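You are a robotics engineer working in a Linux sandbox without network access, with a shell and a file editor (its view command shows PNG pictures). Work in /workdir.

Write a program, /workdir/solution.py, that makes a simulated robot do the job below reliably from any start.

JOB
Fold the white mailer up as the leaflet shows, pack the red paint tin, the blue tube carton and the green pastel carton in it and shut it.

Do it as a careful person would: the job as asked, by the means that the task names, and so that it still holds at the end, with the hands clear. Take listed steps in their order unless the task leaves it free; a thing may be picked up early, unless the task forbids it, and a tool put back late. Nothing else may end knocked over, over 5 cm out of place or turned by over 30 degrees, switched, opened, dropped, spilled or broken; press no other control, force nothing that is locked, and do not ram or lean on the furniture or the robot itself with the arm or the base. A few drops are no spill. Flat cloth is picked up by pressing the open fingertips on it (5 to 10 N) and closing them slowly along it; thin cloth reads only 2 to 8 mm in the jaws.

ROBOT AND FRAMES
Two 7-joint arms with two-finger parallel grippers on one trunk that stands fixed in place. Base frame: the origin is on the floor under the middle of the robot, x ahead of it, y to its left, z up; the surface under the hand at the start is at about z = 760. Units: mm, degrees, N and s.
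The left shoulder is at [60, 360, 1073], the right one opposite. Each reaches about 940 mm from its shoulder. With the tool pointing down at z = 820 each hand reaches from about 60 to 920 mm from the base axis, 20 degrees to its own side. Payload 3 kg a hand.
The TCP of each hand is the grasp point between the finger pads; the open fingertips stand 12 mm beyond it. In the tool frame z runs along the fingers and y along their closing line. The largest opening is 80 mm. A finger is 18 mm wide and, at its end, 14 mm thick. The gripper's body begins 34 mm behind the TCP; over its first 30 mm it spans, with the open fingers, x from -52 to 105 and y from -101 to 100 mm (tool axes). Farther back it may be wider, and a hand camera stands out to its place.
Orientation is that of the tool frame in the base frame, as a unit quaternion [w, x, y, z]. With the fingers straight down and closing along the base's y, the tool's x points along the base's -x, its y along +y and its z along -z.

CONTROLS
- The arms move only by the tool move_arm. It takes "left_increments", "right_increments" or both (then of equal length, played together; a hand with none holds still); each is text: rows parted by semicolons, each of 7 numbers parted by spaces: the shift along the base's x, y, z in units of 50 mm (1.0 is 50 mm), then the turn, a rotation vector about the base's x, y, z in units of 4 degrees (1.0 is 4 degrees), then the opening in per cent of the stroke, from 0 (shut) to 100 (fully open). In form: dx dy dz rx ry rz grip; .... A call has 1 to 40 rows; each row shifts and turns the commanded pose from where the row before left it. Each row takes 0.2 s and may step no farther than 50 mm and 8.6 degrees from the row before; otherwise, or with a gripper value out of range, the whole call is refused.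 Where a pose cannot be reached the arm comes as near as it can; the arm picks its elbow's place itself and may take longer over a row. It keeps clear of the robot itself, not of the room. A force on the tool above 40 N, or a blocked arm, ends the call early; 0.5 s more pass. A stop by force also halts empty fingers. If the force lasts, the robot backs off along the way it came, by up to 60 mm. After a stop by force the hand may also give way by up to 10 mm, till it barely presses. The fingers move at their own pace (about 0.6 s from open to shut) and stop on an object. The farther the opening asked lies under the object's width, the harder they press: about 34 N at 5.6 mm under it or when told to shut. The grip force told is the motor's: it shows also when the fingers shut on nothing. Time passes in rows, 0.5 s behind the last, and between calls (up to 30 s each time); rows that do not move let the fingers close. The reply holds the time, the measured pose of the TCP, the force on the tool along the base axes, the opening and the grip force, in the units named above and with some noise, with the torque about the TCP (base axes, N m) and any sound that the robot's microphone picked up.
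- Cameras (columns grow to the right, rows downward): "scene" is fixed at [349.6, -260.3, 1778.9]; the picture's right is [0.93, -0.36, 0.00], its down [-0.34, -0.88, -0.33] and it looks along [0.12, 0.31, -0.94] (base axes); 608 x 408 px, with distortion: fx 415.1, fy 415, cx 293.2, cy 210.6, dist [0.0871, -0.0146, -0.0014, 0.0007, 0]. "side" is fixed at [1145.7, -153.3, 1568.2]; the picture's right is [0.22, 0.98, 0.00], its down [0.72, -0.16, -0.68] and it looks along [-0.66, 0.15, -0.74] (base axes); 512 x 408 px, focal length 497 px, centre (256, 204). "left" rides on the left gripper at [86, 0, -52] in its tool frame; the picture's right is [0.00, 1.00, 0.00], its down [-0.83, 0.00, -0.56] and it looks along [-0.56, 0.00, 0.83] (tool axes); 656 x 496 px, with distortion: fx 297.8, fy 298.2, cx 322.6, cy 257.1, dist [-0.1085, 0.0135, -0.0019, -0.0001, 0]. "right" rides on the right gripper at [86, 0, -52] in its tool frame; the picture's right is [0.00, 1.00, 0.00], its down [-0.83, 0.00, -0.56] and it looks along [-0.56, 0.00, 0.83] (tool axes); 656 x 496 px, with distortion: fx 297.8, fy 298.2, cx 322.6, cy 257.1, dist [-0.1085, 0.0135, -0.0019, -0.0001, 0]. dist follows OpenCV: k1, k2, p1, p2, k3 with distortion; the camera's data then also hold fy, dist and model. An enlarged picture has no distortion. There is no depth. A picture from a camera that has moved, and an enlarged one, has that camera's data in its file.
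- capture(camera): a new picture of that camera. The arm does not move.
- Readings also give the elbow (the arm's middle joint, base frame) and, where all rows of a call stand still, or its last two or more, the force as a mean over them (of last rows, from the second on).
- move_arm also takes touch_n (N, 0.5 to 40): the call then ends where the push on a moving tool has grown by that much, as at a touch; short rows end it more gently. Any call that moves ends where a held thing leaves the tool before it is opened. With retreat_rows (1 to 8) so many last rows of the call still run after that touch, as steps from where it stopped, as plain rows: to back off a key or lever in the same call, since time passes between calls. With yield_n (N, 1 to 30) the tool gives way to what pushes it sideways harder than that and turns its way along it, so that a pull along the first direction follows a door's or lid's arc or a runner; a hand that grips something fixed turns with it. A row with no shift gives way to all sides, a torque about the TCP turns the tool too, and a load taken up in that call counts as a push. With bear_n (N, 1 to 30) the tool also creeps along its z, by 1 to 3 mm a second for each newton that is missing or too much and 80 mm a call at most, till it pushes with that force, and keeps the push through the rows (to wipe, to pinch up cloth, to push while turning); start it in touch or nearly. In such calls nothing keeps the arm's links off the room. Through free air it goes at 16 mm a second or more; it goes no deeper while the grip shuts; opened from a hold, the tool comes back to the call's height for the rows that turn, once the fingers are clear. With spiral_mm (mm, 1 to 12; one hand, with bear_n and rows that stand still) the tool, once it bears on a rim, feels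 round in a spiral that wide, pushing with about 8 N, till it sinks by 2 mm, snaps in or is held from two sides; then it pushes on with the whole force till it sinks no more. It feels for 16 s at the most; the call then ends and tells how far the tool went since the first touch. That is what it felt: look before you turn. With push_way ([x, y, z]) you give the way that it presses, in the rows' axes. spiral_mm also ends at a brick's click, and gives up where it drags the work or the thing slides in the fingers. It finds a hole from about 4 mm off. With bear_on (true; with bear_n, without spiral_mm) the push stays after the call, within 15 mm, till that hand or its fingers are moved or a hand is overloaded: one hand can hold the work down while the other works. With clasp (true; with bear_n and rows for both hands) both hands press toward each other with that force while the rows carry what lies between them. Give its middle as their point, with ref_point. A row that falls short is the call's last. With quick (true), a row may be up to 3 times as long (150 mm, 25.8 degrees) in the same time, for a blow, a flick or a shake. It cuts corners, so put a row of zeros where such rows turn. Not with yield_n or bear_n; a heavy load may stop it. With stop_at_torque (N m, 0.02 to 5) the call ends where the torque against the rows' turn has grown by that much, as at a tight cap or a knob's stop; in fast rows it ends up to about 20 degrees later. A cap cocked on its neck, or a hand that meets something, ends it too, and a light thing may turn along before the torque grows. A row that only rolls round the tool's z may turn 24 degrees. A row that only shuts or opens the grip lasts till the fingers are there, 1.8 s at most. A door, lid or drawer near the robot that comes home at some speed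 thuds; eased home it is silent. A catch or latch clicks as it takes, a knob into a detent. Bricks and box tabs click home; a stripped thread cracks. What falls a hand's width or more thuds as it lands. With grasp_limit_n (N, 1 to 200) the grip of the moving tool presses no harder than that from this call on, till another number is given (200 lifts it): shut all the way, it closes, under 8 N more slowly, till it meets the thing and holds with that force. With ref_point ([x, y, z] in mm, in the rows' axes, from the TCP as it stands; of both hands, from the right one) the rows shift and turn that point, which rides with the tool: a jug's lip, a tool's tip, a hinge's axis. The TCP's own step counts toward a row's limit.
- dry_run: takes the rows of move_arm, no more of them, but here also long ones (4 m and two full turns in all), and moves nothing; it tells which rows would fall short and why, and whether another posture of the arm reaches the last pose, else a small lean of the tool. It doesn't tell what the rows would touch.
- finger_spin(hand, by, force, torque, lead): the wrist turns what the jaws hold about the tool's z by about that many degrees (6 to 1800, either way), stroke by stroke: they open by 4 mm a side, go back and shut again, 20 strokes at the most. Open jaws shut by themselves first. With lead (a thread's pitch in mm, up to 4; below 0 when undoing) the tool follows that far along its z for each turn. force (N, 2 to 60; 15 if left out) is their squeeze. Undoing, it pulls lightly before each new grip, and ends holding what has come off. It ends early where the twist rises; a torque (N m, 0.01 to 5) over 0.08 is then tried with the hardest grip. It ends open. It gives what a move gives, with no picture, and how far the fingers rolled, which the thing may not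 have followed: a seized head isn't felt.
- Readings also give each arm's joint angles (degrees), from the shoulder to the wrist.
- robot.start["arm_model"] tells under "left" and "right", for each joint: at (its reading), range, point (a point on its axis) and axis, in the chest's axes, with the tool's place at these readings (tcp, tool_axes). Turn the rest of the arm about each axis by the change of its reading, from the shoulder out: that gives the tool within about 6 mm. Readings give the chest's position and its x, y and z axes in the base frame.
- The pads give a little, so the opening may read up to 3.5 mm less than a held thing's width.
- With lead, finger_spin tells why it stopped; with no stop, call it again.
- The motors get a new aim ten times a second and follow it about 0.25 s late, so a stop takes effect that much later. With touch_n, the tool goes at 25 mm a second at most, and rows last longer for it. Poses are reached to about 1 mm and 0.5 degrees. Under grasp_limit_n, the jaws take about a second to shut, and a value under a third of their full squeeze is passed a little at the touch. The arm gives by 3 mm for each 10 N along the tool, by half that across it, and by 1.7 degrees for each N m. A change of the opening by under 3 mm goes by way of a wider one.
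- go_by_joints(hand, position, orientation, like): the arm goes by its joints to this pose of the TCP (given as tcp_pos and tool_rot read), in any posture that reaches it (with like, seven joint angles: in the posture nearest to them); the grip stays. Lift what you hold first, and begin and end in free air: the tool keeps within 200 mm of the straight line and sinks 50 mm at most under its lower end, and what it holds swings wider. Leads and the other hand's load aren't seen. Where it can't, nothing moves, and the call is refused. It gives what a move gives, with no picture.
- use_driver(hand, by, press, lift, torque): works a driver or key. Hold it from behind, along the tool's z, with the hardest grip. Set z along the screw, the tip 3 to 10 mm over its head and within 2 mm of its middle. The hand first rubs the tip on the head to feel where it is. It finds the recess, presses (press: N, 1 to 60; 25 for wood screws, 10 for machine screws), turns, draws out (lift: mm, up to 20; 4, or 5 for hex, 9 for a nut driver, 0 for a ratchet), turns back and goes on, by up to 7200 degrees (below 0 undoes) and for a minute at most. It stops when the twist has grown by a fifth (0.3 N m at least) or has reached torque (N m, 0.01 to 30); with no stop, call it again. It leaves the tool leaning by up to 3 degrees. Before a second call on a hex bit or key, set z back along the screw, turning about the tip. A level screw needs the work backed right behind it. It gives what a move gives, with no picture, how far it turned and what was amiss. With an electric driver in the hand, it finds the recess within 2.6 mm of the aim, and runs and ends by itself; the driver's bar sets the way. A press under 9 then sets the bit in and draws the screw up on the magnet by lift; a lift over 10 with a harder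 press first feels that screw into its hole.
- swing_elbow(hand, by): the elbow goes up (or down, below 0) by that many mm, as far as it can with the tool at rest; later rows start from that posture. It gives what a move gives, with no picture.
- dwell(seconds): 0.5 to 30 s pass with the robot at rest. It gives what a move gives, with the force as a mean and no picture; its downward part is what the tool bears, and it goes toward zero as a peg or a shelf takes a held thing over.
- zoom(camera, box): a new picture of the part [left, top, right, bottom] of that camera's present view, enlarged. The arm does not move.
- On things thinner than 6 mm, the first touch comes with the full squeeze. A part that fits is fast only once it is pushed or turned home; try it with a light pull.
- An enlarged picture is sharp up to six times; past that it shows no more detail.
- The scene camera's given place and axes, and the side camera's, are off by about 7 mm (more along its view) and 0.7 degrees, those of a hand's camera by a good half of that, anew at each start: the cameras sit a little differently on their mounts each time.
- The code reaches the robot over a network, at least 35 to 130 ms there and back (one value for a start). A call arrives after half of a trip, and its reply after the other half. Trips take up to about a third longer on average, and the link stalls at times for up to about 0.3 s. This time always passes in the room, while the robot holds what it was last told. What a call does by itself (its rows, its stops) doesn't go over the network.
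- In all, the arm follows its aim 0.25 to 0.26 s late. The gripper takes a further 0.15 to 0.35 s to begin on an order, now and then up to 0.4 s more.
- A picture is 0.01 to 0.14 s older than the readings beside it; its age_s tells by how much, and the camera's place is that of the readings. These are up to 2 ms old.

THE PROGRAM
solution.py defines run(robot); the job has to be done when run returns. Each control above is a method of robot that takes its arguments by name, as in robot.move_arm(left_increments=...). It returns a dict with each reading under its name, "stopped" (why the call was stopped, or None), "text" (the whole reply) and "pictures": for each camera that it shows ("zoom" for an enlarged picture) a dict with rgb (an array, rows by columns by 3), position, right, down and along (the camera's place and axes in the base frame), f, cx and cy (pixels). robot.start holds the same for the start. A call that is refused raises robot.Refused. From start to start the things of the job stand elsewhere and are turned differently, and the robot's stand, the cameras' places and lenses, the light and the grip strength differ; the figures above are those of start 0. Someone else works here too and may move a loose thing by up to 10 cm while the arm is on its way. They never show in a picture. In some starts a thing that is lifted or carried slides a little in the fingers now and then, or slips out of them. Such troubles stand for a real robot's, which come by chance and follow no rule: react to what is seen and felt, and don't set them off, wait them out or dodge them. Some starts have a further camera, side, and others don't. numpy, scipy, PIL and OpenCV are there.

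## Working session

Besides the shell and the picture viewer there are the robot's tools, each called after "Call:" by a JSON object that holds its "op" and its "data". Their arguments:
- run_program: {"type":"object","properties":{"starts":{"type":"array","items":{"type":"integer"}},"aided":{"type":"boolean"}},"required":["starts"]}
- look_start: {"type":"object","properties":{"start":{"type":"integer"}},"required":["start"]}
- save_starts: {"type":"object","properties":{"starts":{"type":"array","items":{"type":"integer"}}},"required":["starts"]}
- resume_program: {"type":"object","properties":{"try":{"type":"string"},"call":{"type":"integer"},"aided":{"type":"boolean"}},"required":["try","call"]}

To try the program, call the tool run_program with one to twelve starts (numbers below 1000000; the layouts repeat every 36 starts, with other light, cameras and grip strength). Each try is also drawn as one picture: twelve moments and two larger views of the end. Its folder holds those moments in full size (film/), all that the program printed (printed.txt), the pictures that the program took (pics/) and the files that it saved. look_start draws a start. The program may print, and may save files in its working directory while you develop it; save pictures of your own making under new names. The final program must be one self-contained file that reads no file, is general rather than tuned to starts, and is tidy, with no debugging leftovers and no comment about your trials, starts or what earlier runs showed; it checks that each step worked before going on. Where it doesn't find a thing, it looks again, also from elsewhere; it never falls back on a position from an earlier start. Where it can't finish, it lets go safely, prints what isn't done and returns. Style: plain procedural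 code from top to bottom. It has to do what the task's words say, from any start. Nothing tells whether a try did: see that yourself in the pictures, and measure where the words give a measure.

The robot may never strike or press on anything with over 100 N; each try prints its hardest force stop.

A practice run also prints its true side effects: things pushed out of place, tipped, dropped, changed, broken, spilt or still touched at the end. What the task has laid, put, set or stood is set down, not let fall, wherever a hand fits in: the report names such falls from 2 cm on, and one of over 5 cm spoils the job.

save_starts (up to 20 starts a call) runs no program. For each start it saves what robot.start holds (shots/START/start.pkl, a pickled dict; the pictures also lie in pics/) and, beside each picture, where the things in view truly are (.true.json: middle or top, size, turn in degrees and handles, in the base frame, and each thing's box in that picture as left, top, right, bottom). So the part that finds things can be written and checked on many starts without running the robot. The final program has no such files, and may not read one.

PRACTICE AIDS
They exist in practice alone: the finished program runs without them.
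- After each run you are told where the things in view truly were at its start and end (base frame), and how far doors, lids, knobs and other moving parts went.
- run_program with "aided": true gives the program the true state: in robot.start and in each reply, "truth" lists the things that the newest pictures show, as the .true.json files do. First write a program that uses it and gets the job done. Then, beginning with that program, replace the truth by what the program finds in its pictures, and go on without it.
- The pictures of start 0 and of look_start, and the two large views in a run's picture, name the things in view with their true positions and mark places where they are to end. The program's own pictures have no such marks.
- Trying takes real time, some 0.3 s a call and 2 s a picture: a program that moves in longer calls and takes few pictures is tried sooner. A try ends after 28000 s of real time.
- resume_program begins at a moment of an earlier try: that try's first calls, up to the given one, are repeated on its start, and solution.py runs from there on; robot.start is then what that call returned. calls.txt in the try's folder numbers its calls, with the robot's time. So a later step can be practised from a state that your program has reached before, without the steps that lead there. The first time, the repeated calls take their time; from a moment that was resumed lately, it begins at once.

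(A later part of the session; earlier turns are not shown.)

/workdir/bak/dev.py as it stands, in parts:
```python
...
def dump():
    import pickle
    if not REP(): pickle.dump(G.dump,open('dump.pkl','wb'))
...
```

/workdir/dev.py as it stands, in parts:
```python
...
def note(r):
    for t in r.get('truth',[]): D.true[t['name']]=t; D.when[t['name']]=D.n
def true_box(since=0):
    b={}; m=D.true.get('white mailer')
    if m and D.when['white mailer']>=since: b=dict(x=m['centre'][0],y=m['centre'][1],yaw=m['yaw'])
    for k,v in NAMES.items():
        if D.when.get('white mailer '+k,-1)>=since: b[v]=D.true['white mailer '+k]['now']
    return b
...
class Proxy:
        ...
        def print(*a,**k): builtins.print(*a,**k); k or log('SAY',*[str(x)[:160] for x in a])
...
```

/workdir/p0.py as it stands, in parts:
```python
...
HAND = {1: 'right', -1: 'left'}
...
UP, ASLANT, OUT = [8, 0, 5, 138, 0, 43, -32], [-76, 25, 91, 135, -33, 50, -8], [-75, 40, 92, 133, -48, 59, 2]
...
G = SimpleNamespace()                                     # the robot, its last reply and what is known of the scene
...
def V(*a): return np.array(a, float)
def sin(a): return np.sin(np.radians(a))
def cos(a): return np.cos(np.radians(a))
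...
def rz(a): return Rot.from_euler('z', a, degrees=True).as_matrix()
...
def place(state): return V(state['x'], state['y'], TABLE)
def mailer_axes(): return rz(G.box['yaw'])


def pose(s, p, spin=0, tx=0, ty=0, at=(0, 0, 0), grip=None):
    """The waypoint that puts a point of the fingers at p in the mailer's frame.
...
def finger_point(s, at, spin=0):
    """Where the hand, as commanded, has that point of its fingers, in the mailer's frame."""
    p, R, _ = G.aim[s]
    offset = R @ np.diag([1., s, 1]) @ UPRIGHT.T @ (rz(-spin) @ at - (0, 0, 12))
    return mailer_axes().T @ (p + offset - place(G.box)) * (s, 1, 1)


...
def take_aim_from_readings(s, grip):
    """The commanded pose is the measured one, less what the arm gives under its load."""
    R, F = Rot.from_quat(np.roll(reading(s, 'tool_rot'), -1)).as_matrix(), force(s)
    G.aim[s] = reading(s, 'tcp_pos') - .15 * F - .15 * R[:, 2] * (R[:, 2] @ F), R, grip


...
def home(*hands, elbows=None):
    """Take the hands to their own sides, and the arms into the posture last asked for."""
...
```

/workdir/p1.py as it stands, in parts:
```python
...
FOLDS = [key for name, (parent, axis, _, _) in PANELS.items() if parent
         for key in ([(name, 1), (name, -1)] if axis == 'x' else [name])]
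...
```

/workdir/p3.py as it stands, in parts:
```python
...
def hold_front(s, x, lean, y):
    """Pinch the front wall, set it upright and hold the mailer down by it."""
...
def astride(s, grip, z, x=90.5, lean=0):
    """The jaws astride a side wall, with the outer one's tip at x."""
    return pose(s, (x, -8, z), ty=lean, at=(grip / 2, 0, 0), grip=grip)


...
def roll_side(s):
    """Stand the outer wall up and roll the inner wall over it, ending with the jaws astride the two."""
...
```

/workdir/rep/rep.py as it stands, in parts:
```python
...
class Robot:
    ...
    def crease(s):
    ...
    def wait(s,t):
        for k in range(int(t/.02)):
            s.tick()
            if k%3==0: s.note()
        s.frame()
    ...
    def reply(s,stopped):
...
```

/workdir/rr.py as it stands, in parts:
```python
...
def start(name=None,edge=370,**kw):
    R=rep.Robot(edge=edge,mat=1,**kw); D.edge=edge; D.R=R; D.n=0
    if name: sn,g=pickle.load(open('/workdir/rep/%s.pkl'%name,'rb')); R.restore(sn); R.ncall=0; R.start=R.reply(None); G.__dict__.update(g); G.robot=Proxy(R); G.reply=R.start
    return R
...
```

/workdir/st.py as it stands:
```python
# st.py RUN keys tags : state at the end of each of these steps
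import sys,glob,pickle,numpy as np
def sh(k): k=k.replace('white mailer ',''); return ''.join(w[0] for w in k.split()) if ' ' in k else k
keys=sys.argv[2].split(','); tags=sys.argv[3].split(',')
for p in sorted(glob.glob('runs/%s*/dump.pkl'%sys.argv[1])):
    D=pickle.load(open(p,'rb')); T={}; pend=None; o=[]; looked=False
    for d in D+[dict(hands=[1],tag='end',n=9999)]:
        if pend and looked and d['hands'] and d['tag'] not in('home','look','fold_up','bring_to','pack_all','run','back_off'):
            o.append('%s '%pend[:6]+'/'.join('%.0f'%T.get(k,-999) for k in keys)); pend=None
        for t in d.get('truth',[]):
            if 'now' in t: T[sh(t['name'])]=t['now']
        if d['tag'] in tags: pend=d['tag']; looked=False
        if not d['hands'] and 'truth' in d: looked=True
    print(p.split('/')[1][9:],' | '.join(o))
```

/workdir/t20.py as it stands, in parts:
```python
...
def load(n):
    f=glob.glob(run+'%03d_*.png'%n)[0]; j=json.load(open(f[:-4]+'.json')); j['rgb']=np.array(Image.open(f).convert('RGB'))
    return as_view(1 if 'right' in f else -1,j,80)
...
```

```bash
cd /workdir; cat p0.py p1.py p2.py p3.py > solution.py; cat >> solution.py <<'E'

def tell(r,tag=''):
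    T={t['name'].replace('white mailer ',''):t for t in r.get('truth',[])}
    m=T.get('white mailer')
    print(tag,m and (*np.round(m['centre']),round(m['yaw'],1)),' '.join('%s=%.1f'%(''.join(w[0] for w in k.split()),t['now']) for k,t in T.items() if 'now' in t and 'water' not in k and k[0]!='r'),r['left_tcp_pos'],r['left_wrist_force'],r['left_gripper_width'],r.get('heard',''))
_both=both
def both(*a,**k):
    r=_both(*a,**k); tell(G.reply); return r
def run(robot):
    G.robot,G.reply,G.aim,G.clicks=robot,robot.start,{},0
    tell(robot.start)
    take_aim_from_readings(-1,0); take_aim_from_readings(1,0)
    for c in ('left','right','scene'):
        r=robot.capture(camera=c); tell(r,c)
E
python3 st.py 2>&1 | tail -3; for s in 577 613 25 29 30 32 34 36; do python3 - $s <<'E'
import pickle,glob,sys
D=pickle.load(open(glob.glob('runs/041_start%s/**/dump.pkl'%sys.argv[1],recursive=True)[0],'rb'))
o=[];last={}
on=False
for d in D:
    T={t['name']:t for t in d.get('truth',[])}
    if d['tag']=='stand_back_wall': on=True
    if on and d['tag'] in('stand_back_wall','lift_side_edge','roll_side','lock_side'):
        g=lambda k:'%.0f'%T['white mailer '+k]['now'] if 'white mailer '+k in T else '-'
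        o.append(d['tag'][:2]+':'+g('back wall')+'/'+g('left back ear')+'/'+g('left lid wing'))
    if on and d['tag']=='home': break
print(sys.argv[1],*o)
E
done
```

```text
    keys=sys.argv[2].split(','); tags=sys.argv[3].split(',')
         ~~~~~~~~^^^
IndexError: list index out of range
577 st:70/-/0 st:89/-/0 li:89/-/- li:89/-/- li:-/90/0 ro:-/90/0 ro:86/90/0 lo:86/90/0 lo:86/90/0 lo:86/90/0 lo:86/89/0 lo:86/90/0 lo:86/-/0
613 st:72/-/0 st:92/-/0 li:92/-/- li:91/-/- li:91/90/0 ro:-/90/0 ro:89/90/0 lo:89/90/0 lo:89/90/0 lo:89/90/0 lo:89/90/0 lo:89/90/0 lo:89/-/0
25 st:70/-/1 st:91/-/1 li:91/-/- li:90/-/- li:-/90/1 ro:-/90/1 ro:89/90/1 lo:88/91/1 lo:88/90/1 lo:88/90/1 lo:88/90/1 lo:88/90/1 lo:88/-/1
29 st:71/-/0 st:91/-/0 li:91/-/- li:91/-/- li:-/92/0 ro:-/92/0 ro:88/91/0 lo:88/90/0 lo:88/90/0 lo:88/90/0 lo:88/90/0 lo:88/90/0 lo:88/90/0 lo:88/-/0
30 st:70/-/0 st:89/-/0 li:89/-/- li:89/-/- li:-/90/0 ro:-/90/0 ro:87/90/0 lo:87/90/0 lo:86/90/0 lo:86/90/0 lo:86/89/0 lo:86/90/0 lo:86/-/0
32 st:70/-/0 st:90/-/0 li:90/-/- li:90/-/- li:-/92/0 ro:-/92/0 ro:87/91/0 lo:87/90/0 lo:87/90/0 lo:87/90/0 lo:87/90/0 lo:87/90/0 lo:87/-/0
34 st:72/-/0 st:91/-/0 li:91/-/- li:91/-/- li:-/94/0 ro:-/94/0 ro:88/92/0 lo:88/91/0 lo:88/90/0 lo:88/90/0 lo:88/90/0 lo:88/90/0 lo:88/-/0
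36 st:72/-/0 st:92/-/0 li:92/-/- li:91/-/- li:-/93/0 ro:-/93/0 ro:89/93/0 lo:89/92/0 lo:89/89/0 lo:89/90/0 lo:89/90/0 lo:89/90/0 lo:89/90/0 lo:89/-/0
```

Call:
{"op": "resume_program", "data": {"try": "040_start577", "call": 259, "aided": true}}

```text
start 577: the program crashed; ended at 488 s after 1 calls; force stops 0; side effects: gift mailer front is still touched; gift mailer left inner is still touched; picture: runs/043_start577/film.png
truly, at the start (base frame, mm): white mailer middle [452.0, 85.0, 762.0], turned -53.0 degrees; red paint tin middle [479.0, 394.0, 769.0], turned 157.0 degrees; white mailer inside top [455.0, 87.0, 764.0], turned -53.0 degrees; blue tube carton middle [404.0, -209.0, 768.0], turned -29.0 degrees; green pastel carton middle [550.0, -384.0, 768.0], turned 176.0 degrees; watercolour set lid middle [734.0, -325.0, 779.0], turned to -0.0 degrees (shut 0.0, open 184.0); pocket watercolour set middle [735.0, -325.0, 768.0], turned -86.0 degrees; white mailer left lid wing middle [525.0, 264.0, 763.0], turned to -0.0 degrees (shut 90.0, open 0.0); white mailer right inner wall middle [562.0, -61.0, 763.0], turned to 0.0 degrees (shut 90.0, open 0.0); white mailer tuck flap middle [647.0, 232.0, 764.0], turned to -0.0 degrees (shut 90.0, open 0.0); white mailer lid middle [584.0, 185.0, 763.0], turned to -0.0 degrees (shut 90.0, open 0.0); white mailer left back ear middle [452.0, 221.0, 762.0], turned to 0.0 degrees (shut 90.0, open 0.0); white mailer right wall top middle [543.0, -36.0, 763.0], turned to 0.0 degrees (shut 90.0, open 0.0); white mailer back wall middle [519.0, 135.0, 763.0], turned to 0.0 degrees (shut 90.0, open 0.0); empty half pan middle [695.0, -435.0, 767.0], turned -108.0 degrees; white mailer right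 outer wall middle [523.0, -9.0, 763.0], turned to 0.0 degrees (shut 90.0, open 0.0)
truly, at the end (base frame, mm): white mailer middle [549.0, 75.0, 761.0], turned -89.0 degrees; red paint tin middle [488.0, 481.0, 769.0], turned 179.0 degrees; white mailer inside top [553.0, 75.0, 763.0], turned -89.0 degrees; blue tube carton middle [398.0, -399.0, 768.0], turned 0.0 degrees; green pastel carton middle [545.0, -401.0, 768.0], turned 180.0 degrees; white mailer left inner wall middle [547.0, 236.0, 818.0], turned to 14.4 degrees (shut 90.0, open 0.0); white mailer right front ear middle [520.0, -11.0, 790.0], turned to 89.4 degrees (shut 90.0, open 0.0); white mailer left wall top middle [547.0, 218.0, 792.0], turned to 12.6 degrees (shut 90.0, open 0.0); white mailer front wall middle [495.0, 74.0, 791.0], turned to 89.8 degrees (shut 90.0, open 0.0); white mailer right back ear middle [580.0, -7.0, 789.0], turned to 95.6 degrees (shut 90.0, open 0.0); white mailer left outer wall middle [547.0, 189.0, 776.0], turned to 28.5 degrees (shut 90.0, open 0.0); white mailer right outer wall middle [551.0, -43.0, 762.0], turned to 0.3 degrees (shut 90.0, open 0.0); white mailer left lid wing middle [595.0, 174.0, 873.0], turned to -0.0 degrees (shut 90.0, open 0.0); white mailer left front ear middle [517.0, 159.0, 790.0], turned to 91.0 degrees (shut 90.0, open 0.0); white mailer left back ear middle [578.0, 160.0, 789.0], turned to 91.1 degrees (shut 90.0, open 0.0); white mailer right wall top middle [551.0, -76.0, 762.0], turned to 0.4 degrees (shut 90.0, open 0.0)
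truly, parts that move: watercolour set lid turns from 0 (shut) to 184 (open) degrees: -0 at the start, -0 to -0 on the way, -0 at the end; white mailer left lid wing turns from 90 (shut) to 0 (open) degrees: -0 at the start, -0 to 0.4 on the way, -0 at the end; white mailer right inner wall turns from 90 (shut) to 0 (open) degrees: 0 at the start, 0 to 0.3 on the way, 0 at the end; white mailer tuck flap turns from 90 (shut) to 0 (open) degrees: -0 at the start, -0 to 5.1 on the way, 1 at the end; white mailer lid turns from 90 (shut) to 0 (open) degrees: -0 at the start, -0 to 17.5 on the way, 6.2 at the end; white mailer left back ear turns from 90 (shut) to 0 (open) degrees: 0 at the start, -36.2 to 160.9 on the way, 91.1 at the end; white mailer right wall top turns from 90 (shut) to 0 (open) degrees: 0 at the start, -0.1 to 0.5 on the way, 0.4 at the end; white mailer back wall turns from 90 (shut) to 0 (open) degrees: 0 at the start, 0 to 150.1 on the way, 90.6 at the end
 (np.float64(549.0), np.float64(75.0), np.float64(761.0), -89.0) liw=14.4 lwt=12.6 fw=89.8 low=28.4 llw=-0.0 lfe=91.0 lbe=91.1 [541.5, 260.6, 831.4] [-0.3, 1.0, 0.9] 30.2 
Traceback (most recent call last):
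  File "solution.py", line 1109, in run
    r=robot.capture(camera=c); tell(r,c)
                               ~~~~^^^^^
  File "solution.py", line 1100, in tell
    print(tag,m and (*np.round(m['centre']),round(m['yaw'],1)),' '.join('%s=%.1f'%(''.join(w[0] for w in k.split()),t['now']) for k,t in T.items() if 'now' in t and 'water' not in k and k[0]!='r'),r['left_tcp_pos'],r['left_wrist_force'],r['left_gripper_width'],r.get('heard',''))
                                                                                                                                                                                                     ~^^^^^^^^^^^^^^^^
KeyError: 'left_tcp_pos'
```

```bash
cd /workdir; cat p0.py p1.py p2.py p3.py > solution.py; python3 - <<'E'
import pickle,glob,sys,numpy as np
for run in sorted(glob.glob('runs/041*')+glob.glob('runs/039*')):
    D=pickle.load(open(glob.glob(run+'/**/dump.pkl',recursive=True)[0],'rb'))
    o=[];last={};on=False
    for i,d in enumerate(D):
        T={t['name'].replace('white mailer ',''):t for t in d.get('truth',[])}; last.update(T)
        g=lambda k:'%.1f'%last[k]['now']
        if d['tag']=='stand_back_wall' and not on: on=True; o.append('before bw %s lid %s |'%(g('back wall'),g('lid')))
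        elif on and d['tag'] in('stand_back_wall','roll_side') or on and d['tag']=='lift_side_edge' and D[i+1]['tag']=='roll_side':
            w=d['R'].T@(last['left lid wing']['centre']-d['c'])
            o.append(d['tag'][:2]+':'+g('back wall')+'/'+g('lid')+'/'+g('left lid wing')+' y%.0f'%w[1])
        if on and d['tag']=='lock_side': break
    print(run[5:],*o)
E
cat c5.py | head -50
```

```text
039_start11 before bw 68.7 lid 0.2 | st:88.7/1.5/0.1 y53 li:88.5/1.5/0.1 y55 ro:88.5/1.2/0.1 y61 ro:86.7/1.2/0.1 y60
039_start14 before bw 69.9 lid 1.8 | st:89.1/3.2/0.3 y52 li:88.9/3.2/0.3 y54 ro:88.9/2.8/0.3 y61 ro:86.2/2.8/0.3 y60
039_start17 before bw 70.4 lid 2.1 | st:89.6/3.6/0.3 y50 li:89.5/3.6/0.3 y51 ro:89.5/3.3/0.3 y58 ro:87.1/3.3/0.3 y58
039_start18 before bw 70.2 lid 0.2 | st:89.7/1.4/0.7 y53 li:89.5/1.4/0.7 y54 ro:89.5/1.0/0.7 y62 ro:86.7/1.0/0.7 y62
039_start19 before bw 70.6 lid 2.2 | st:91.1/3.7/0.3 y50 li:91.0/3.6/0.3 y51 ro:91.0/3.3/0.3 y58 ro:88.0/3.3/0.3 y58
039_start20 before bw 70.9 lid 2.1 | st:91.4/3.5/0.3 y48 li:91.3/3.5/0.3 y50 ro:91.3/3.3/0.3 y57 ro:88.7/3.3/0.3 y56
039_start21 before bw 70.2 lid 5.1 | st:89.6/6.9/0.1 y49 li:89.5/6.9/0.1 y51 ro:89.5/6.4/0.1 y58 ro:86.5/6.4/0.1 y57
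039_start23 before bw 70.0 lid 2.8 | st:89.3/4.5/0.7 y52 li:89.0/4.5/0.7 y54 ro:89.0/4.0/0.7 y61 ro:86.2/4.0/0.7 y61
039_start24 before bw 70.6 lid 0.2 | st:90.8/1.4/0.6 y51 li:90.6/1.4/0.6 y53 ro:90.6/1.1/0.6 y59 ro:88.3/1.1/0.6 y58
039_start4 before bw 71.7 lid 1.8 | st:90.4/3.2/0.6 y50 li:90.1/3.2/0.6 y52 ro:90.1/3.0/0.6 y57 ro:88.3/3.0/0.6 y57
039_start9 before bw 69.0 lid 1.9 | st:88.0/3.3/0.6 y54 li:87.8/3.3/0.6 y55 ro:87.8/3.0/0.6 y61 ro:86.4/3.0/0.6 y60
041_start25 before bw 70.4 lid 0.3 | st:90.7/1.4/0.6 y52 li:90.5/1.4/0.6 y54 ro:90.5/1.2/0.6 y59 ro:88.6/1.2/0.6 y58
041_start29 before bw 71.0 lid 2.1 | st:91.2/3.3/0.1 y48 li:91.0/3.3/0.1 y50 ro:91.0/3.0/0.1 y56 ro:88.4/3.0/0.1 y56
041_start30 before bw 69.7 lid 1.7 | st:89.1/3.1/0.3 y52 li:88.9/3.0/0.3 y54 ro:88.9/2.7/0.3 y60 ro:86.7/2.7/0.3 y59
041_start32 before bw 70.1 lid 0.2 | st:90.1/1.4/0.4 y52 li:90.0/1.4/0.4 y53 ro:90.0/1.1/0.4 y60 ro:87.3/1.1/0.4 y60
041_start34 before bw 71.7 lid 3.3 | st:91.2/4.7/0.3 y48 li:91.1/4.7/0.3 y49 ro:91.1/4.3/0.3 y56 ro:88.2/4.3/0.3 y56
041_start36 before bw 71.9 lid 2.5 | st:91.5/3.9/0.5 y44 li:91.3/3.9/0.5 y46 ro:91.3/3.7/0.5 y51 ro:89.3/3.7/0.5 y51
041_start577 before bw 69.9 lid -0.0 | st:89.1/1.5/0.3 y55 li:88.8/1.4/0.3 y56 ro:88.8/1.0/0.3 y63 ro:86.1/1.0/0.3 y63
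041_start613 before bw 71.7 lid 2.4 | st:91.6/3.8/0.1 y48 li:91.3/3.8/0.1 y49 ro:91.3/3.5/0.1 y56 ro:89.0/3.5/0.1 y56
exec(open('c4.py').read().split("if __name__")[0])
s=-1
def A(grip,z,x=90.5,ty=0): return pose(s,(x-grip/2,-8,z),ty=ty,grip=grip)
def base(): move(s, A(24,27), STAY, A(16,27), STAY, A(0,27,85.2), STAY, STAY, step=6)
def wait(): base(); move(s,*[STAY]*10)
def low(): move(s, A(36,21), A(24,21), STAY, A(16,21), STAY, A(0,21,85.2), STAY, STAY, step=6)
def rise(): move(s, A(36,20), A(28,21), STAY, A(22,22), STAY, A(16,23), STAY, A(0,24,85.2), STAY, STAY, step=6)
def again():
    low()
    for k in range(3): move(s, opening(width(s)+5), STAY, opening(0), STAY, STAY)
def follow():
    move(s,A(36,21),step=6)
    for k in range(5):
        w=width(s); move(s, A(0,21,90.5-max(9,w-8)/2), STAY, STAY, STAY,step=6)
def roll():
    move(s, A(36,24,90.5,-6), A(24,24,90.5,-6), STAY, A(16,24,90.5,-6), STAY, A(0,24,84,-6), STAY, A(0,22,85.2,3), STAY, STAY, step=6,turn=2)
def rock():
    low()
    for k in range(3): move(s, A(0,21,85.2,5), A(0,21,85.2,0), STAY,turn=2)
def out(): move(s, A(36,21), A(24,21), STAY, A(16,21), STAY, A(0,21,87.5), STAY, STAY, step=6)
def up(): low(); move(s,A(0,25,85.2),STAY,STAY,step=1)
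for mu in map(float,sys.argv[1].split(',')):
  for v in sys.argv[3].split(','):
    print('\nmu',mu,v,end=' ')
    for g in map(int,sys.argv[2].split(',')):
        R=fresh(g,mu=mu); sn,gg=pickle.load(open('rep/lock.pkl','rb')); R.restore(sn); G.__dict__.update(gg); G.reply=R.start
        for h in R.H.values(): h['lim']=g
        try: globals()[v]()
        except Mishap: print('M',end='')
        b=true_box(); print('g%d t%.0f w%.1f'%(g,b['top',-1],width(-1)),end=' | ',flush=True)
```

```bash
cd /workdir; cat c4.py | head -40; echo ----; cat c7.py | head -30; echo ----; cat rr.py | head -40; grep -n "def " rep/rep.py
```

```text
# lock variants on the replica with rigid tabs and weak grip
import sys,os
src=open('rep/rep.py').read()
src=src.replace('range="-.003 0" stiffness="1500" springref=".0005" damping="3" armature=".01"','range="-.00001 .00001" solreflimit=".004 1" solimplimit=".99 .999 .001" armature=".3"').replace('58.8*sg','%s*sg'%os.environ.get('TAB','59.9'))
src=src.replace("[rect(-79.3,79.3,-54,54)]+FS+mir(FS,-1)","[rect(-88.2,88.2,-54,54)]").replace("min(34,grasp_limit_n)","min(s.gmax,grasp_limit_n)").replace("elif abs(q[i[0]]-90)<6","elif 0 and abs(q[i[0]]-90)<6")
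sys.path.insert(0,'/workdir/rep'); import types; rep=types.ModuleType('rep'); sys.modules['rep']=rep; exec(src,rep.__dict__)
exec(open('rr.py').read())
import mujoco
def fresh(gmax,bw=87,err=(0,0,0),mu=.45):
    R=start(edge=370,c=(590,80),yaw=-90,items=((560,520,30),(560,-430,0),(560,-520,0)),mu_t=.36,mu_c=mu); R.gmax=gmax
    for h in R.H.values(): h['lim']=gmax
    for n,a,mx in [('front wall',79,136),('back wall',bw,146)]+[(w+e,90.5,155) for w in('left','right') for e in(' front ear',' back ear')]:
        i=R.J.index(n); R.d.qpos[R.qa[i]]=np.radians(a); R.mx[i]=mx; R.rest[i]=a
    R.crease(); mujoco.mj_forward(R.m,R.d); R.wait(.5); R.start=R.reply(None); G.__dict__.clear()
    G.__dict__.update(robot=Proxy(R),reply=R.start,aim={},clicks=0,line=80,elbows=OUT,edge=370,locked={1:0,-1:0},box=dict(dict.fromkeys(FOLDS,0),name='mailer',x=590+err[0],y=80+err[1],yaw=-90+err[2]))
    for s in HAND: take_aim_from_readings(s,80)
    return R
def st(tag=''):
    b=true_box(); print(tag,'bw%.0f fw%.0f o%.0f t%.0f i%.0f w%.1f'%(b['back'],b['front'],b['outer',-1],b['top',-1],b['inner',-1],width(-1)),'F'+fm(mailer_axes().T@force(-1)*(-1,1,1)),end=' | ',flush=True)
log=lambda *a:None
if __name__=='__main__':
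    R=fresh(34); home(1,-1); hold_front(1,50,28,-55); raise_side(-1); st(); move(-1,astride(-1,36,30),STAY,step=6); st(); snap('lock')
    for g in (34,24,20,16,12):
        R=fresh(g); sn,gg=pickle.load(open('rep/lock.pkl','rb')); R.restore(sn); G.__dict__.update(gg); G.reply=R.start
        for h in R.H.values(): h['lim']=g
        s=-1; move(s, astride(s, 24, 27), STAY, astride(s, 16, 27), STAY, astride(s, 0, 27, 85.2), STAY, STAY, step=6, grasp_limit_n=200); st('\ng%d'%g)
----
import sys; sys.path.insert(0,'/workdir/rep'); exec(open('rr.py').read()); import mujoco
def fresh(bw,ear,err):
    R=start(edge=370,c=(590,80),yaw=-90,items=((560,520,30),(560,-430,0),(560,-520,0)),mu_t=.36,mu_c=.45)
    for n,a,mx in [('front wall',79,136),('back wall',bw,150)]+[(w+' back ear',ear,0) for w in('left','right')]:
        i=R.J.index(n); R.d.qpos[R.qa[i]]=np.radians(a); R.mx[i]=mx; R.rest[i]=a
    R.crease(); mujoco.mj_forward(R.m,R.d); R.wait(.5); R.start=R.reply(None); G.__dict__.clear()
    G.__dict__.update(robot=Proxy(R),reply=R.start,aim={},clicks=0,line=80,elbows=OUT,edge=370,locked={1:0,-1:0},box=dict(dict.fromkeys(FOLDS,0),name='mailer',x=590+err[0],y=80+err[1],yaw=-90+err[2]))
    for s in HAND: take_aim_from_readings(s,80)
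    return R
def st(tag=''):
    b=true_box(); print(tag,'bw%.0f lid%.0f rbe%.0f rlw%.0f'%(b['back'],b['lid'],b['back ear',1],b['wing',1]),flush=True)
if len(sys.argv)>1: exec(open('p3.py').read().replace("pose(s, (119, 87, 34), 100, 8, 25, rz(100) @ V(40, 9, 0))",sys.argv[1]))
for bw,ear,err in ((92,-22,(0,0,0)),(92,-22,(3,3,0)),(72,-22,(-3,3,0)),(88,-15,(3,-3,0))):
    R=fresh(bw,ear,err); home(1,-1); hold_front(-1,57,28,-59); st('%s %s %s'%(bw,ear,err)); back_ear(1); st('  ->')
----
"""stages on the replica"""
import sys,pickle,os; sys.path.insert(0,'/workdir/rep')
import rep
for _f in ['p0.py','p1.py','p2.py','p3.py','dev.py']: exec(compile(open('/workdir/'+_f).read(),_f,'exec'))
D.err=(0,0,0)
def calibrate(views): return True
def table_edge(views): return D.edge
def view_from(x, y, apart, spin, height=340):
    both({s: [(V(x, y - s * apart, TABLE + height), rz(s * spin) @ DOWN, 80), STAY, STAY] for s in HAND}); return []
def start(name=None,edge=370,**kw):
    R=rep.Robot(edge=edge,mat=1,**kw); D.edge=edge; D.R=R; D.n=0
    if name: sn,g=pickle.load(open('/workdir/rep/%s.pkl'%name,'rb')); R.restore(sn); R.ncall=0; R.start=R.reply(None); G.__dict__.update(g); G.robot=Proxy(R); G.reply=R.start
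    return R
def snap(name): pickle.dump((D.R.snap(),{k:v for k,v in G.__dict__.items() if k not in('robot','reply')}),open('/workdir/rep/%s.pkl'%name,'wb'))
def keep(): pickle.dump((D.R.film,place(G.box),mailer_axes()),open('v/film.pkl','wb'))
6:def rect(x0,x1,y0,y1): return [(x0,y0),(x1,y0),(x1,y1),(x0,y1)]
7:def mir(ps,sx=1,sy=1): return [[(x*sx,y*sy) for x,y in p] for p in ps]
27:def f(v): return ' '.join('%.6f'%x for x in np.ravel(v))
28:def build(mu_f=.48,mu_c=.45,mu_t=.3,rev=-120,edge=471,mat=0):
30:    def mesh(v):
32:    def box(name,lo,hi,extra=''):
36:    def panel(n):
50:    def hand(h):
74:def short(n): return ''.join(w[0] for w in n.split()) if ' ' in n else n
79:    def __init__(s,c=(560,0),yaw=-90,items=((560,380,0),(560,-330,0),(560,-420,0)),**kw):
83:        def put(b,p,q):
95:    def snap(s): return copy.deepcopy((s.d.qpos.copy(),s.d.time,s.H,s.mx,s.rest,s.ncall))
96:    def restore(s,st):
98:    def crease(s):
109:    def tick(s):
127:    def contacts(s):
135:    def note(s):
137:    def frame(s):
141:            def warn(k,v): s.touch[k]=max(s.touch.get(k,0),v)
148:    def wait(s,t):
153:    def go_by_joints(s,hand,position,orientation,like):
159:    def dwell(s,seconds): s.ncall+=1; s.wait(seconds); return s.reply(None)
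160:    def move_arm(s,left_increments=None,right_increments=None,touch_n=None,bear_n=None,push_way=None,bear_on=False,grasp_limit_n=None,quick=False):
193:    def reply(s,stopped):
205:    def faces(s):
221:    def draw(s,qpos,az,el,centre,scale=1.,size=(400,330),hide=()):
243:    def sheet(s,frames,views,centre,cols=4,out='/workdir/v/o.png',**kw):
```

```bash
cd /workdir; cat > c9.py <<'E'
# side roll with a forward-leaning lid
import sys; sys.path.insert(0,'/workdir/rep'); exec(open('rr.py').read()); import mujoco
def fresh(bw,lid,err):
    R=start(edge=370,c=(590,80),yaw=-90,items=((560,520,30),(560,-430,0),(560,-520,0)),mu_t=.36,mu_c=.45)
    for n,a,mx in [('front wall',79,136),('back wall',bw,150),('lid',lid,0)]+[(w+e,90.5,155) for w in('left','right') for e in(' front ear',' back ear')]:
        i=R.J.index(n); R.d.qpos[R.qa[i]]=np.radians(a); R.mx[i]=mx; R.rest[i]=a
    R.crease(); mujoco.mj_forward(R.m,R.d); R.wait(.5); R.start=R.reply(None); G.__dict__.clear()
    G.__dict__.update(robot=Proxy(R),reply=R.start,aim={},clicks=0,line=80,elbows=OUT,edge=370,locked={1:0,-1:0},box=dict(dict.fromkeys(FOLDS,0),name='mailer',x=590+err[0],y=80+err[1],yaw=-90+err[2]))
    for s in HAND: take_aim_from_readings(s,80)
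    return R
def st(tag=''):
    b=true_box(); print(tag,'bw%.0f lid%.0f lw%.0f o%.0f t%.0f i%.0f'%(b['back'],b['lid'],b['wing',-1],b['outer',-1],b['top',-1],b['inner',-1]),' '.join('%s:%.1f'%kv for kv in D.R.touch.items() if kv[1]>.15 and ('lid' in kv[0] or 'llw' in kv[0] or 'tf' in kv[0] or 'bw' in kv[0])),flush=True); D.R.touch={}
if __name__=='__main__':
  log=lambda *a:None
  for bw,lid in ((90,3),(91,7),(92,9)):
    R=fresh(bw,lid,(0,0,0)); home(1,-1); hold_front(1,50,28,-55); st('%s %s'%(bw,lid))
    _m=move; _call=R.move_arm
    def ma(**kw):
        r=_call(**kw); T=dict(R.touch); note(r); st('   '); return r
    def move(s,*w,**k):
        if sys._getframe(1).f_code.co_name=='roll_side':
            R.move_arm=ma
            for x in w: _m(s,x,**k)
        else: return _m(s,*w,**k)
    roll_side(-1); move=_m
E
time python3 c9.py
```

```text
90 3 bw91 lid3 lw0 o-0 t0 i0 
    bw88 lid3 lw0 o42 t8 i7 
    bw89 lid3 lw0 o52 t7 i7 
    bw90 lid3 lw0 o63 t7 i7 
    bw91 lid3 lw0 o75 t6 i6 
    bw91 lid3 lw-0 o86 t5 i4 
    bw90 lid4 lw-0 o90 t13 i12 l:body>tf:5.7
    bw90 lid3 lw-0 o90 t20 i15 l:body>tf:5.4
    bw90 lid3 lw-0 o90 t24 i16 
    bw90 lid3 lw-0 o90 t31 i14 
    bw90 lid3 lw-0 o90 t49 i16 
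    bw91 lid3 lw-0 o90 t69 i14 
    bw90 lid3 lw-0 o90 t96 i12 
    bw90 lid3 lw-0 o90 t105 i13 
91 7 bw89 lid7 lw-0 o-0 t0 i0 
    bw88 lid6 lw0 o44 t7 i7 
    bw88 lid6 lw0 o55 t7 i7 
    bw89 lid7 lw0 o65 t7 i7 
    bw89 lid7 lw-0 o77 t6 i6 
    bw89 lid7 lw-0 o88 t5 i4 
    bw88 lid9 lw-0 o90 t16 i13 l:body>tf:10.6
    bw88 lid7 lw-0 o90 t24 i15 l:body>tf:10.3
    bw88 lid7 lw-0 o90 t28 i16 
    bw89 lid7 lw-0 o73 t56 i18 
    bw89 lid7 lw-0 o75 t70 i16 
    bw89 lid7 lw-0 o89 t70 i14 
    bw89 lid7 lw-0 o89 t94 i13 
    bw89 lid7 lw-0 o90 t102 i12 
92 9 bw73 lid35 lw0 o-0 t0 i0 
    bw73 lid35 lw0 o-0 t0 i0 
    bw73 lid35 lw0 o-0 t0 i0 
    bw73 lid35 lw0 o-0 t0 i0 
    bw73 lid35 lw0 o-0 t0 i0 
    bw61 lid55 lw0 o-0 t0 i0 l:body>tf:10.3
    bw53 lid64 lw0 o-0 t0 i-0 l:body>tf:18.2
    bw61 lid48 lw1 o-0 t-0 i-0 l:body>tf:10.7 l:body>lid:3.6 l:body>llw:3.6
    bw71 lid33 lw-0 o-0 t-0 i-0 l:body>llw:3.7 l:block>tf:0.7
    bw71 lid33 lw-0 o-0 t-0 i-0 l:block>tf:0.6
    bw72 lid34 lw-0 o-0 t-0 i-0 l:block>tf:0.6
    bw70 lid32 lw-0 o-0 t-0 i-0 l:wrist>tf:0.6
    bw70 lid33 lw-0 o-0 t-0 i-0 l:wrist>tf:0.5
    bw70 lid33 lw-0 o-0 t-0 i-0 l:wrist>tf:0.5
real	0m24.390s
user	0m24.192s
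sys	0m0.134s
```

```bash
cd /workdir; cat > pr1.py <<'E'

def tell(r,tag=''):
    T={t['name'].replace('white mailer ',''):t for t in r.get('truth',[])}
    A=mailer_axes().T
    w=T.get('left lid wing'); w=np.round(A@(w['centre']-place(G.box))).astype(int) if w else ''
    print(tag,' '.join('%s=%.0f'%(''.join(w[0] for w in k.split()),t['now']) for k,t in T.items() if 'now' in t and 'water' not in k and k[0]!='r' and 'front' not in k),w,'F',np.round(A@r['left_wrist_force']*(-1,1,1)).astype(int),'T',r['left_torque'],'Fr',np.round(A@r['right_wrist_force']).astype(int),r.get('heard',''))
def run(robot):
    G.robot,G.reply,G.aim,G.clicks=robot,robot.start,{},0
    G.box=dict(dict.fromkeys(FOLDS,0),name='mailer',x=549.8,y=74.4,yaw=-88.5)
    take_aim_from_readings(-1,30); take_aim_from_readings(1,0); s=-1
    y=finger_point(s, rz(-2) @ (-9, -29.5, 18), 90)[1]; print(y); y=-30
    def up(a, r, roll, lean): return pose(s, (89.7 + r * cos(a), y, 1.5 + r * sin(a)), 90, roll, lean, (-9, -14.5, 0), 0)
    def over(a, spin, grip, y=-10, roll=0):
        p = V(88.2 - 46 * sin(a), y, 60.6 + 46 * cos(a)) + 1.5 * V(cos(a), 0, sin(a))
        return pose(s, p, spin, roll, 10, (-(grip / 2 + 14.5) * cos(spin) - 9 * sin(spin), 0, 0), grip)
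    for k,w in enumerate((up(48, 106, 5, 36), up(58, 106, 10, 27), up(68, 107, 18, 19), up(80, 107, 18, 14),
         over(0, 90, 0, y + 14, 18), over(25, 90, 0, y + 14, 18), over(35, 45, 0, -14, 10), over(40, 0, 0))):
        move(s,w,step=10); tell(G.reply,k)
    for k,w in enumerate((over(45, 0, 56), over(65, 0, 56), astride(s, 56, 70, 98.5), astride(s, 56, 48, 98.5), astride(s, 48, 38))):
        move(s,w,step=8); tell(G.reply,k+8)
E
cat p0.py p1.py p2.py p3.py pr1.py > solution.py
```

```text
(no output)
```

Call:
{"op": "resume_program", "data": {"try": "040_start577", "call": 259, "aided": true}}

```text
start 577: the program ran to its end; ended at 504 s after 13 calls; force stops 0; side effects: gift mailer front is still touched; gift mailer left side is still touched; gift mailer left inner is still touched; picture: runs/044_start577/film.png
truly, at the start (base frame, mm): white mailer middle [452.0, 85.0, 762.0], turned -53.0 degrees; red paint tin middle [479.0, 394.0, 769.0], turned 157.0 degrees; white mailer inside top [455.0, 87.0, 764.0], turned -53.0 degrees; blue tube carton middle [404.0, -209.0, 768.0], turned -29.0 degrees; green pastel carton middle [550.0, -384.0, 768.0], turned 176.0 degrees; watercolour set lid middle [734.0, -325.0, 779.0], turned to -0.0 degrees (shut 0.0, open 184.0); pocket watercolour set middle [735.0, -325.0, 768.0], turned -86.0 degrees; white mailer left lid wing middle [525.0, 264.0, 763.0], turned to -0.0 degrees (shut 90.0, open 0.0); white mailer right inner wall middle [562.0, -61.0, 763.0], turned to 0.0 degrees (shut 90.0, open 0.0); white mailer tuck flap middle [647.0, 232.0, 764.0], turned to -0.0 degrees (shut 90.0, open 0.0); white mailer lid middle [584.0, 185.0, 763.0], turned to -0.0 degrees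 (shut 90.0, open 0.0); white mailer left back ear middle [452.0, 221.0, 762.0], turned to 0.0 degrees (shut 90.0, open 0.0); white mailer right wall top middle [543.0, -36.0, 763.0], turned to 0.0 degrees (shut 90.0, open 0.0); white mailer back wall middle [519.0, 135.0, 763.0], turned to 0.0 degrees (shut 90.0, open 0.0); empty half pan middle [695.0, -435.0, 767.0], turned -108.0 degrees; white mailer right outer wall middle [523.0, -9.0, 763.0], turned to 0.0 degrees (shut 90.0, open 0.0)
truly, at the end (base frame, mm): white mailer middle [550.0, 75.0, 762.0], turned -89.0 degrees; red paint tin middle [488.0, 481.0, 769.0], turned 179.0 degrees; white mailer inside top [554.0, 75.0, 764.0], turned -89.0 degrees; blue tube carton middle [398.0, -399.0, 768.0], turned 0.0 degrees; white mailer left inner wall middle [548.0, 133.0, 808.0], turned to 60.1 degrees (shut 90.0, open 0.0); white mailer left outer wall middle [548.0, 164.0, 792.0], turned to 90.1 degrees (shut 90.0, open 0.0); white mailer left front ear middle [518.0, 159.0, 790.0], turned to 91.1 degrees (shut 90.0, open 0.0); white mailer right front ear middle [521.0, -10.0, 790.0], turned to 89.4 degrees (shut 90.0, open 0.0); white mailer left back ear middle [585.0, 159.0, 796.0], turned to 95.7 degrees (shut 90.0, open 0.0); white mailer front wall middle [496.0, 74.0, 791.0], turned to 90.1 degrees (shut 90.0, open 0.0); white mailer right outer wall middle [553.0, -43.0, 763.0], turned to 1.1 degrees (shut 90.0, open 0.0); white mailer right back ear middle [589.0, -6.0, 796.0], turned to 95.5 degrees (shut 90.0, open 0.0); white mailer back wall middle [610.0, 77.0, 792.0], turned to 76.7 degrees (shut 90.0, open 0.0); white mailer left lid wing middle [619.0, 175.0, 874.0], turned to 7.9 degrees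 (shut 90.0, open 0.0); white mailer right wall top middle [554.0, -75.0, 764.0], turned to 0.4 degrees (shut 90.0, open 0.0); white mailer lid middle [624.0, 77.0, 873.0], turned to 4.2 degrees (shut 90.0, open 0.0)
truly, parts that move: watercolour set lid turns from 0 (shut) to 184 (open) degrees: -0 at the start, -0 to -0 on the way, -0 at the end; white mailer left lid wing turns from 90 (shut) to 0 (open) degrees: -0 at the start, -0 to 7.9 on the way, 7.9 at the end; white mailer right inner wall turns from 90 (shut) to 0 (open) degrees: 0 at the start, 0 to 0 on the way, 0 at the end; white mailer tuck flap turns from 90 (shut) to 0 (open) degrees: -0 at the start, -0 to -0 on the way, -0 at the end; white mailer lid turns from 90 (shut) to 0 (open) degrees: -0 at the start, -0 to 4.2 on the way, 4.2 at the end; white mailer left back ear turns from 90 (shut) to 0 (open) degrees: 0 at the start, 0 to 98.1 on the way, 95.7 at the end; white mailer right wall top turns from 90 (shut) to 0 (open) degrees: 0 at the start, 0 to 0.4 on the way, 0.4 at the end; white mailer back wall turns from 90 (shut) to 0 (open) degrees: 0 at the start, 0 to 90.6 on the way, 76.7 at the end
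-32.18785673053602
0 liw=10 lwt=8 low=41 llw=-0 lbe=91 bw=90 [-98  48 113] F [1 0 0] T [0.03, -0.01, 0.04] Fr [ 2 -2 11] 
1 liw=10 lwt=8 llw=-0 low=51 lbe=91 bw=90 [-98  48 113] F [1 0 0] T [-0.01, 0.01, 0.04] Fr [ 2 -2 13] 
2 liw=9 lwt=7 llw=0 low=62 lbe=91 bw=90 [-98  48 113] F [ 2  1 -1] T [-0.02, -0.03, 0.02] Fr [ 3 -2 11] 
3 liw=10 lwt=8 low=73 llw=8 lbe=91 bw=76 [-99  73 114] F [ 1 -1  1] T [0.02, -0.01, 0.01] Fr [ 4 -2 13] 
4 liw=9 lwt=7 low=85 llw=8 lbe=91 bw=76 [-100   73  114] F [1 1 1] T [0.0, -0.05, -0.03] Fr [ 2 -2 13] 
5 liw=15 lwt=14 low=90 llw=8 lbe=91 l=4 [-99  73 114] F [ 4 -1 -1] T [0.06, 0.03, -0.03] Fr [ 6 -4 15] 
6 liw=16 lwt=20 low=90 lbe=91 llw=8 l=4 [-99  74 114] F [ 1 -1  2] T [-0.03, 0.02, -0.02] Fr [ 1  0 12] 
7 liw=17 lwt=24 low=90 lbe=91 llw=8 l=4 [-98  75 114] F [ 3 -1  0] T [0.03, 0.0, -0.01] Fr [ 0  0 12] 
8 lwt=32 liw=15 low=90 lbe=92 llw=8 bw=76 [-98  74 114] F [0 0 2] T [-0.13, -0.04, 0.03] Fr [ 2 -1 12] 
9 lwt=50 liw=17 low=90 lbe=94 llw=8 bw=76 [-99  74 114] F [1 1 1] T [-0.08, 0.0, 0.01] Fr [ 0  0 13] 
10 lwt=67 liw=19 low=90 lbe=98 llw=8 bw=76 l=4 [-99  73 114] F [1 0 2] T [-0.04, 0.04, -0.01] Fr [ 3 -1 13] 
11 lwt=66 liw=46 low=90 lbe=98 llw=8 bw=77 [-99  72 114] F [-1 -1  2] T [-0.06, -0.03, 0.0] Fr [ 5 -1 12] 
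12 liw=60 lwt=64 low=90 lbe=96 bw=77 llw=8 [-99  72 114] F [-1 -2  2] T [-0.06, -0.02, -0.03] Fr [ 2  0 13]
```

```bash
cd /workdir; cat p0.py p1.py p2.py p3.py > solution.py
```

```text
(no output)
```

```bash
cd /workdir; sed -n 127,160p rep/rep.py; cat c8.py | head -40; cat chk.py; ls rep/*.pkl
```

```text
    def contacts(s):
        o={}; fo=np.zeros(6)
        for i in range(s.d.ncon):
            c=s.d.contact[i]; a,b=s.gn[c.geom1],s.gn[c.geom2]
            if ':' not in a: a,b=b,a
            if ':' not in a: continue
            mujoco.mj_contactForce(s.m,s.d,i,fo); k=a[0]+a[a.index(':'):]+'>'+short(b.split('#')[0]); o[k]=o.get(k,0)+fo[0]
        return o
    def note(s):
        for k,v in s.contacts().items(): s.touch[k]=max(s.touch.get(k,0),v)
    def frame(s):
        s.film.append((s.ncall,s.d.time,s.d.qpos.copy()))
        for h,H in s.H.items():
            A=s.A[h]; A.q=H.get('j',A.at); e=A.ik(s.d.xpos[H['b']]*1e3,s.d.xmat[H['b']].reshape(3,3)); H['j']=A.q.copy(); s.path[h].append((len(s.film),s.ncall,s.d.xpos[H['b']]*1e3,s.d.xmat[H['b']].reshape(3,3).copy()))
            def warn(k,v): s.touch[k]=max(s.touch.get(k,0),v)
            if e>1: warn(h[0]+':miss>x',e)
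            m=np.minimum(A.q-A.rng[:,0],A.rng[:,1]-A.q); m[3]=min(A.q[3]-21,174-A.q[3])
            if m.min()<12: warn(h[0]+':lim>j%d'%(m.argmin()+1),12-m.min())
            if A.q[5]<12: warn(h[0]+':low>j6',12-A.q[5])
        d,n=gap(s.A['left'],s.A['right'])
        if d<45: s.touch['w:near>'+n]=max(s.touch.get('w:near>'+n,0),45-d)
    def wait(s,t):
        for k in range(int(t/.02)):
            s.tick()
            if k%3==0: s.note()
        s.frame()
    def go_by_joints(s,hand,position,orientation,like):
        s.ncall+=1; H=s.H[hand]; H['bear']=None; p0=H['p'].copy(); q0=H['q'].copy(); e=np.zeros(3); mujoco.mju_subQuat(e,np.array(orientation,float),q0)
        for t in np.linspace(0,1,100):
            H['p']=p0+(np.array(position)/1e3-p0)*t; q=q0.copy(); mujoco.mju_quatIntegrate(q,e,t); H['q']=q; s.tick(); s.note()
        for k in range(20): s.tick()
        H['j']=np.array(like,float); s.wait(.1); return s.reply(None)
    def dwell(s,seconds): s.ncall+=1; s.wait(seconds); return s.reply(None)
    def move_arm(s,left_increments=None,right_increments=None,touch_n=None,bear_n=None,push_way=None,bear_on=False,grasp_limit_n=None,quick=False):
import sys; sys.path.insert(0,'/workdir/rep'); exec(open('rr.py').read())
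def look_for(name): G.items[name]=true_item(name)
for items,name in ((((560,520,30),(531,-385,106),(596,-348,75)),'blue tube carton'),(((520,-420,0),(520,-468,0),(560,420,0)),'red paint tin'),(((520,-420,0),(520,468,0),(520,-466,10)),'green pastel carton')):
    R=start(edge=370,c=(590,80),yaw=-90,items=items); G.__dict__.clear()
    G.__dict__.update(robot=Proxy(R),reply=R.start,aim={},clicks=0,line=80,elbows=ASLANT,edge=370,box=dict(dict.fromkeys(FOLDS,0),name='mailer',x=590,y=80,yaw=-90))
    for s in HAND: take_aim_from_readings(s,80)
    home(1,-1); G.items={n:true_item(n) for n in ITEMS}; print([round(finger_room(i)) for i in G.items.values()])
    pick(1,name,7,75); print(width(1),[fm([t['x'],t['y'],t['yaw']]) for t in map(true_item,ITEMS)],flush=True)
exec(open('rr.py').read())
a=[float(x) for x in sys.argv[1:]]
_achieve=achieve
def achieve(what,*r,**k):
    D.k=D.__dict__.get('k',0)+1; log('==',D.k,what); snap('A%d_%d'%(a[0],D.k)); _achieve(what,*r,**k)
R=start(edge=a[0],c=a[1:3],yaw=a[3],items=((560,300,30),(560,-330,0),(560,-520,0))); run(R); keep()
rep/A370_1.pkl
rep/A370_10.pkl
rep/A370_11.pkl
rep/A370_12.pkl
rep/A370_13.pkl
rep/A370_2.pkl
rep/A370_3.pkl
rep/A370_4.pkl
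rep/A370_5.pkl
rep/A370_6.pkl
rep/A370_7.pkl
rep/A370_8.pkl
rep/A370_9.pkl
rep/B.pkl
rep/B315.pkl
rep/B365.pkl
rep/B465.pkl
rep/E.pkl
rep/E1.pkl
rep/E365.pkl
rep/F.pkl
rep/L315.pkl
rep/L365.pkl
rep/L465.pkl
rep/P365.pkl
rep/S1.pkl
rep/S315.pkl
rep/S365.pkl
rep/S465.pkl
rep/bw12.pkl
rep/bw13.pkl
rep/bw15.pkl
rep/bw26.pkl
rep/bw28.pkl
rep/bw3.pkl
rep/bw31.pkl
rep/fw470.pkl
rep/lock.pkl
rep/path315.pkl
rep/path316.pkl
rep/path365.pkl
rep/path465.pkl
rep/path466.pkl
rep/pre_bw.pkl
```

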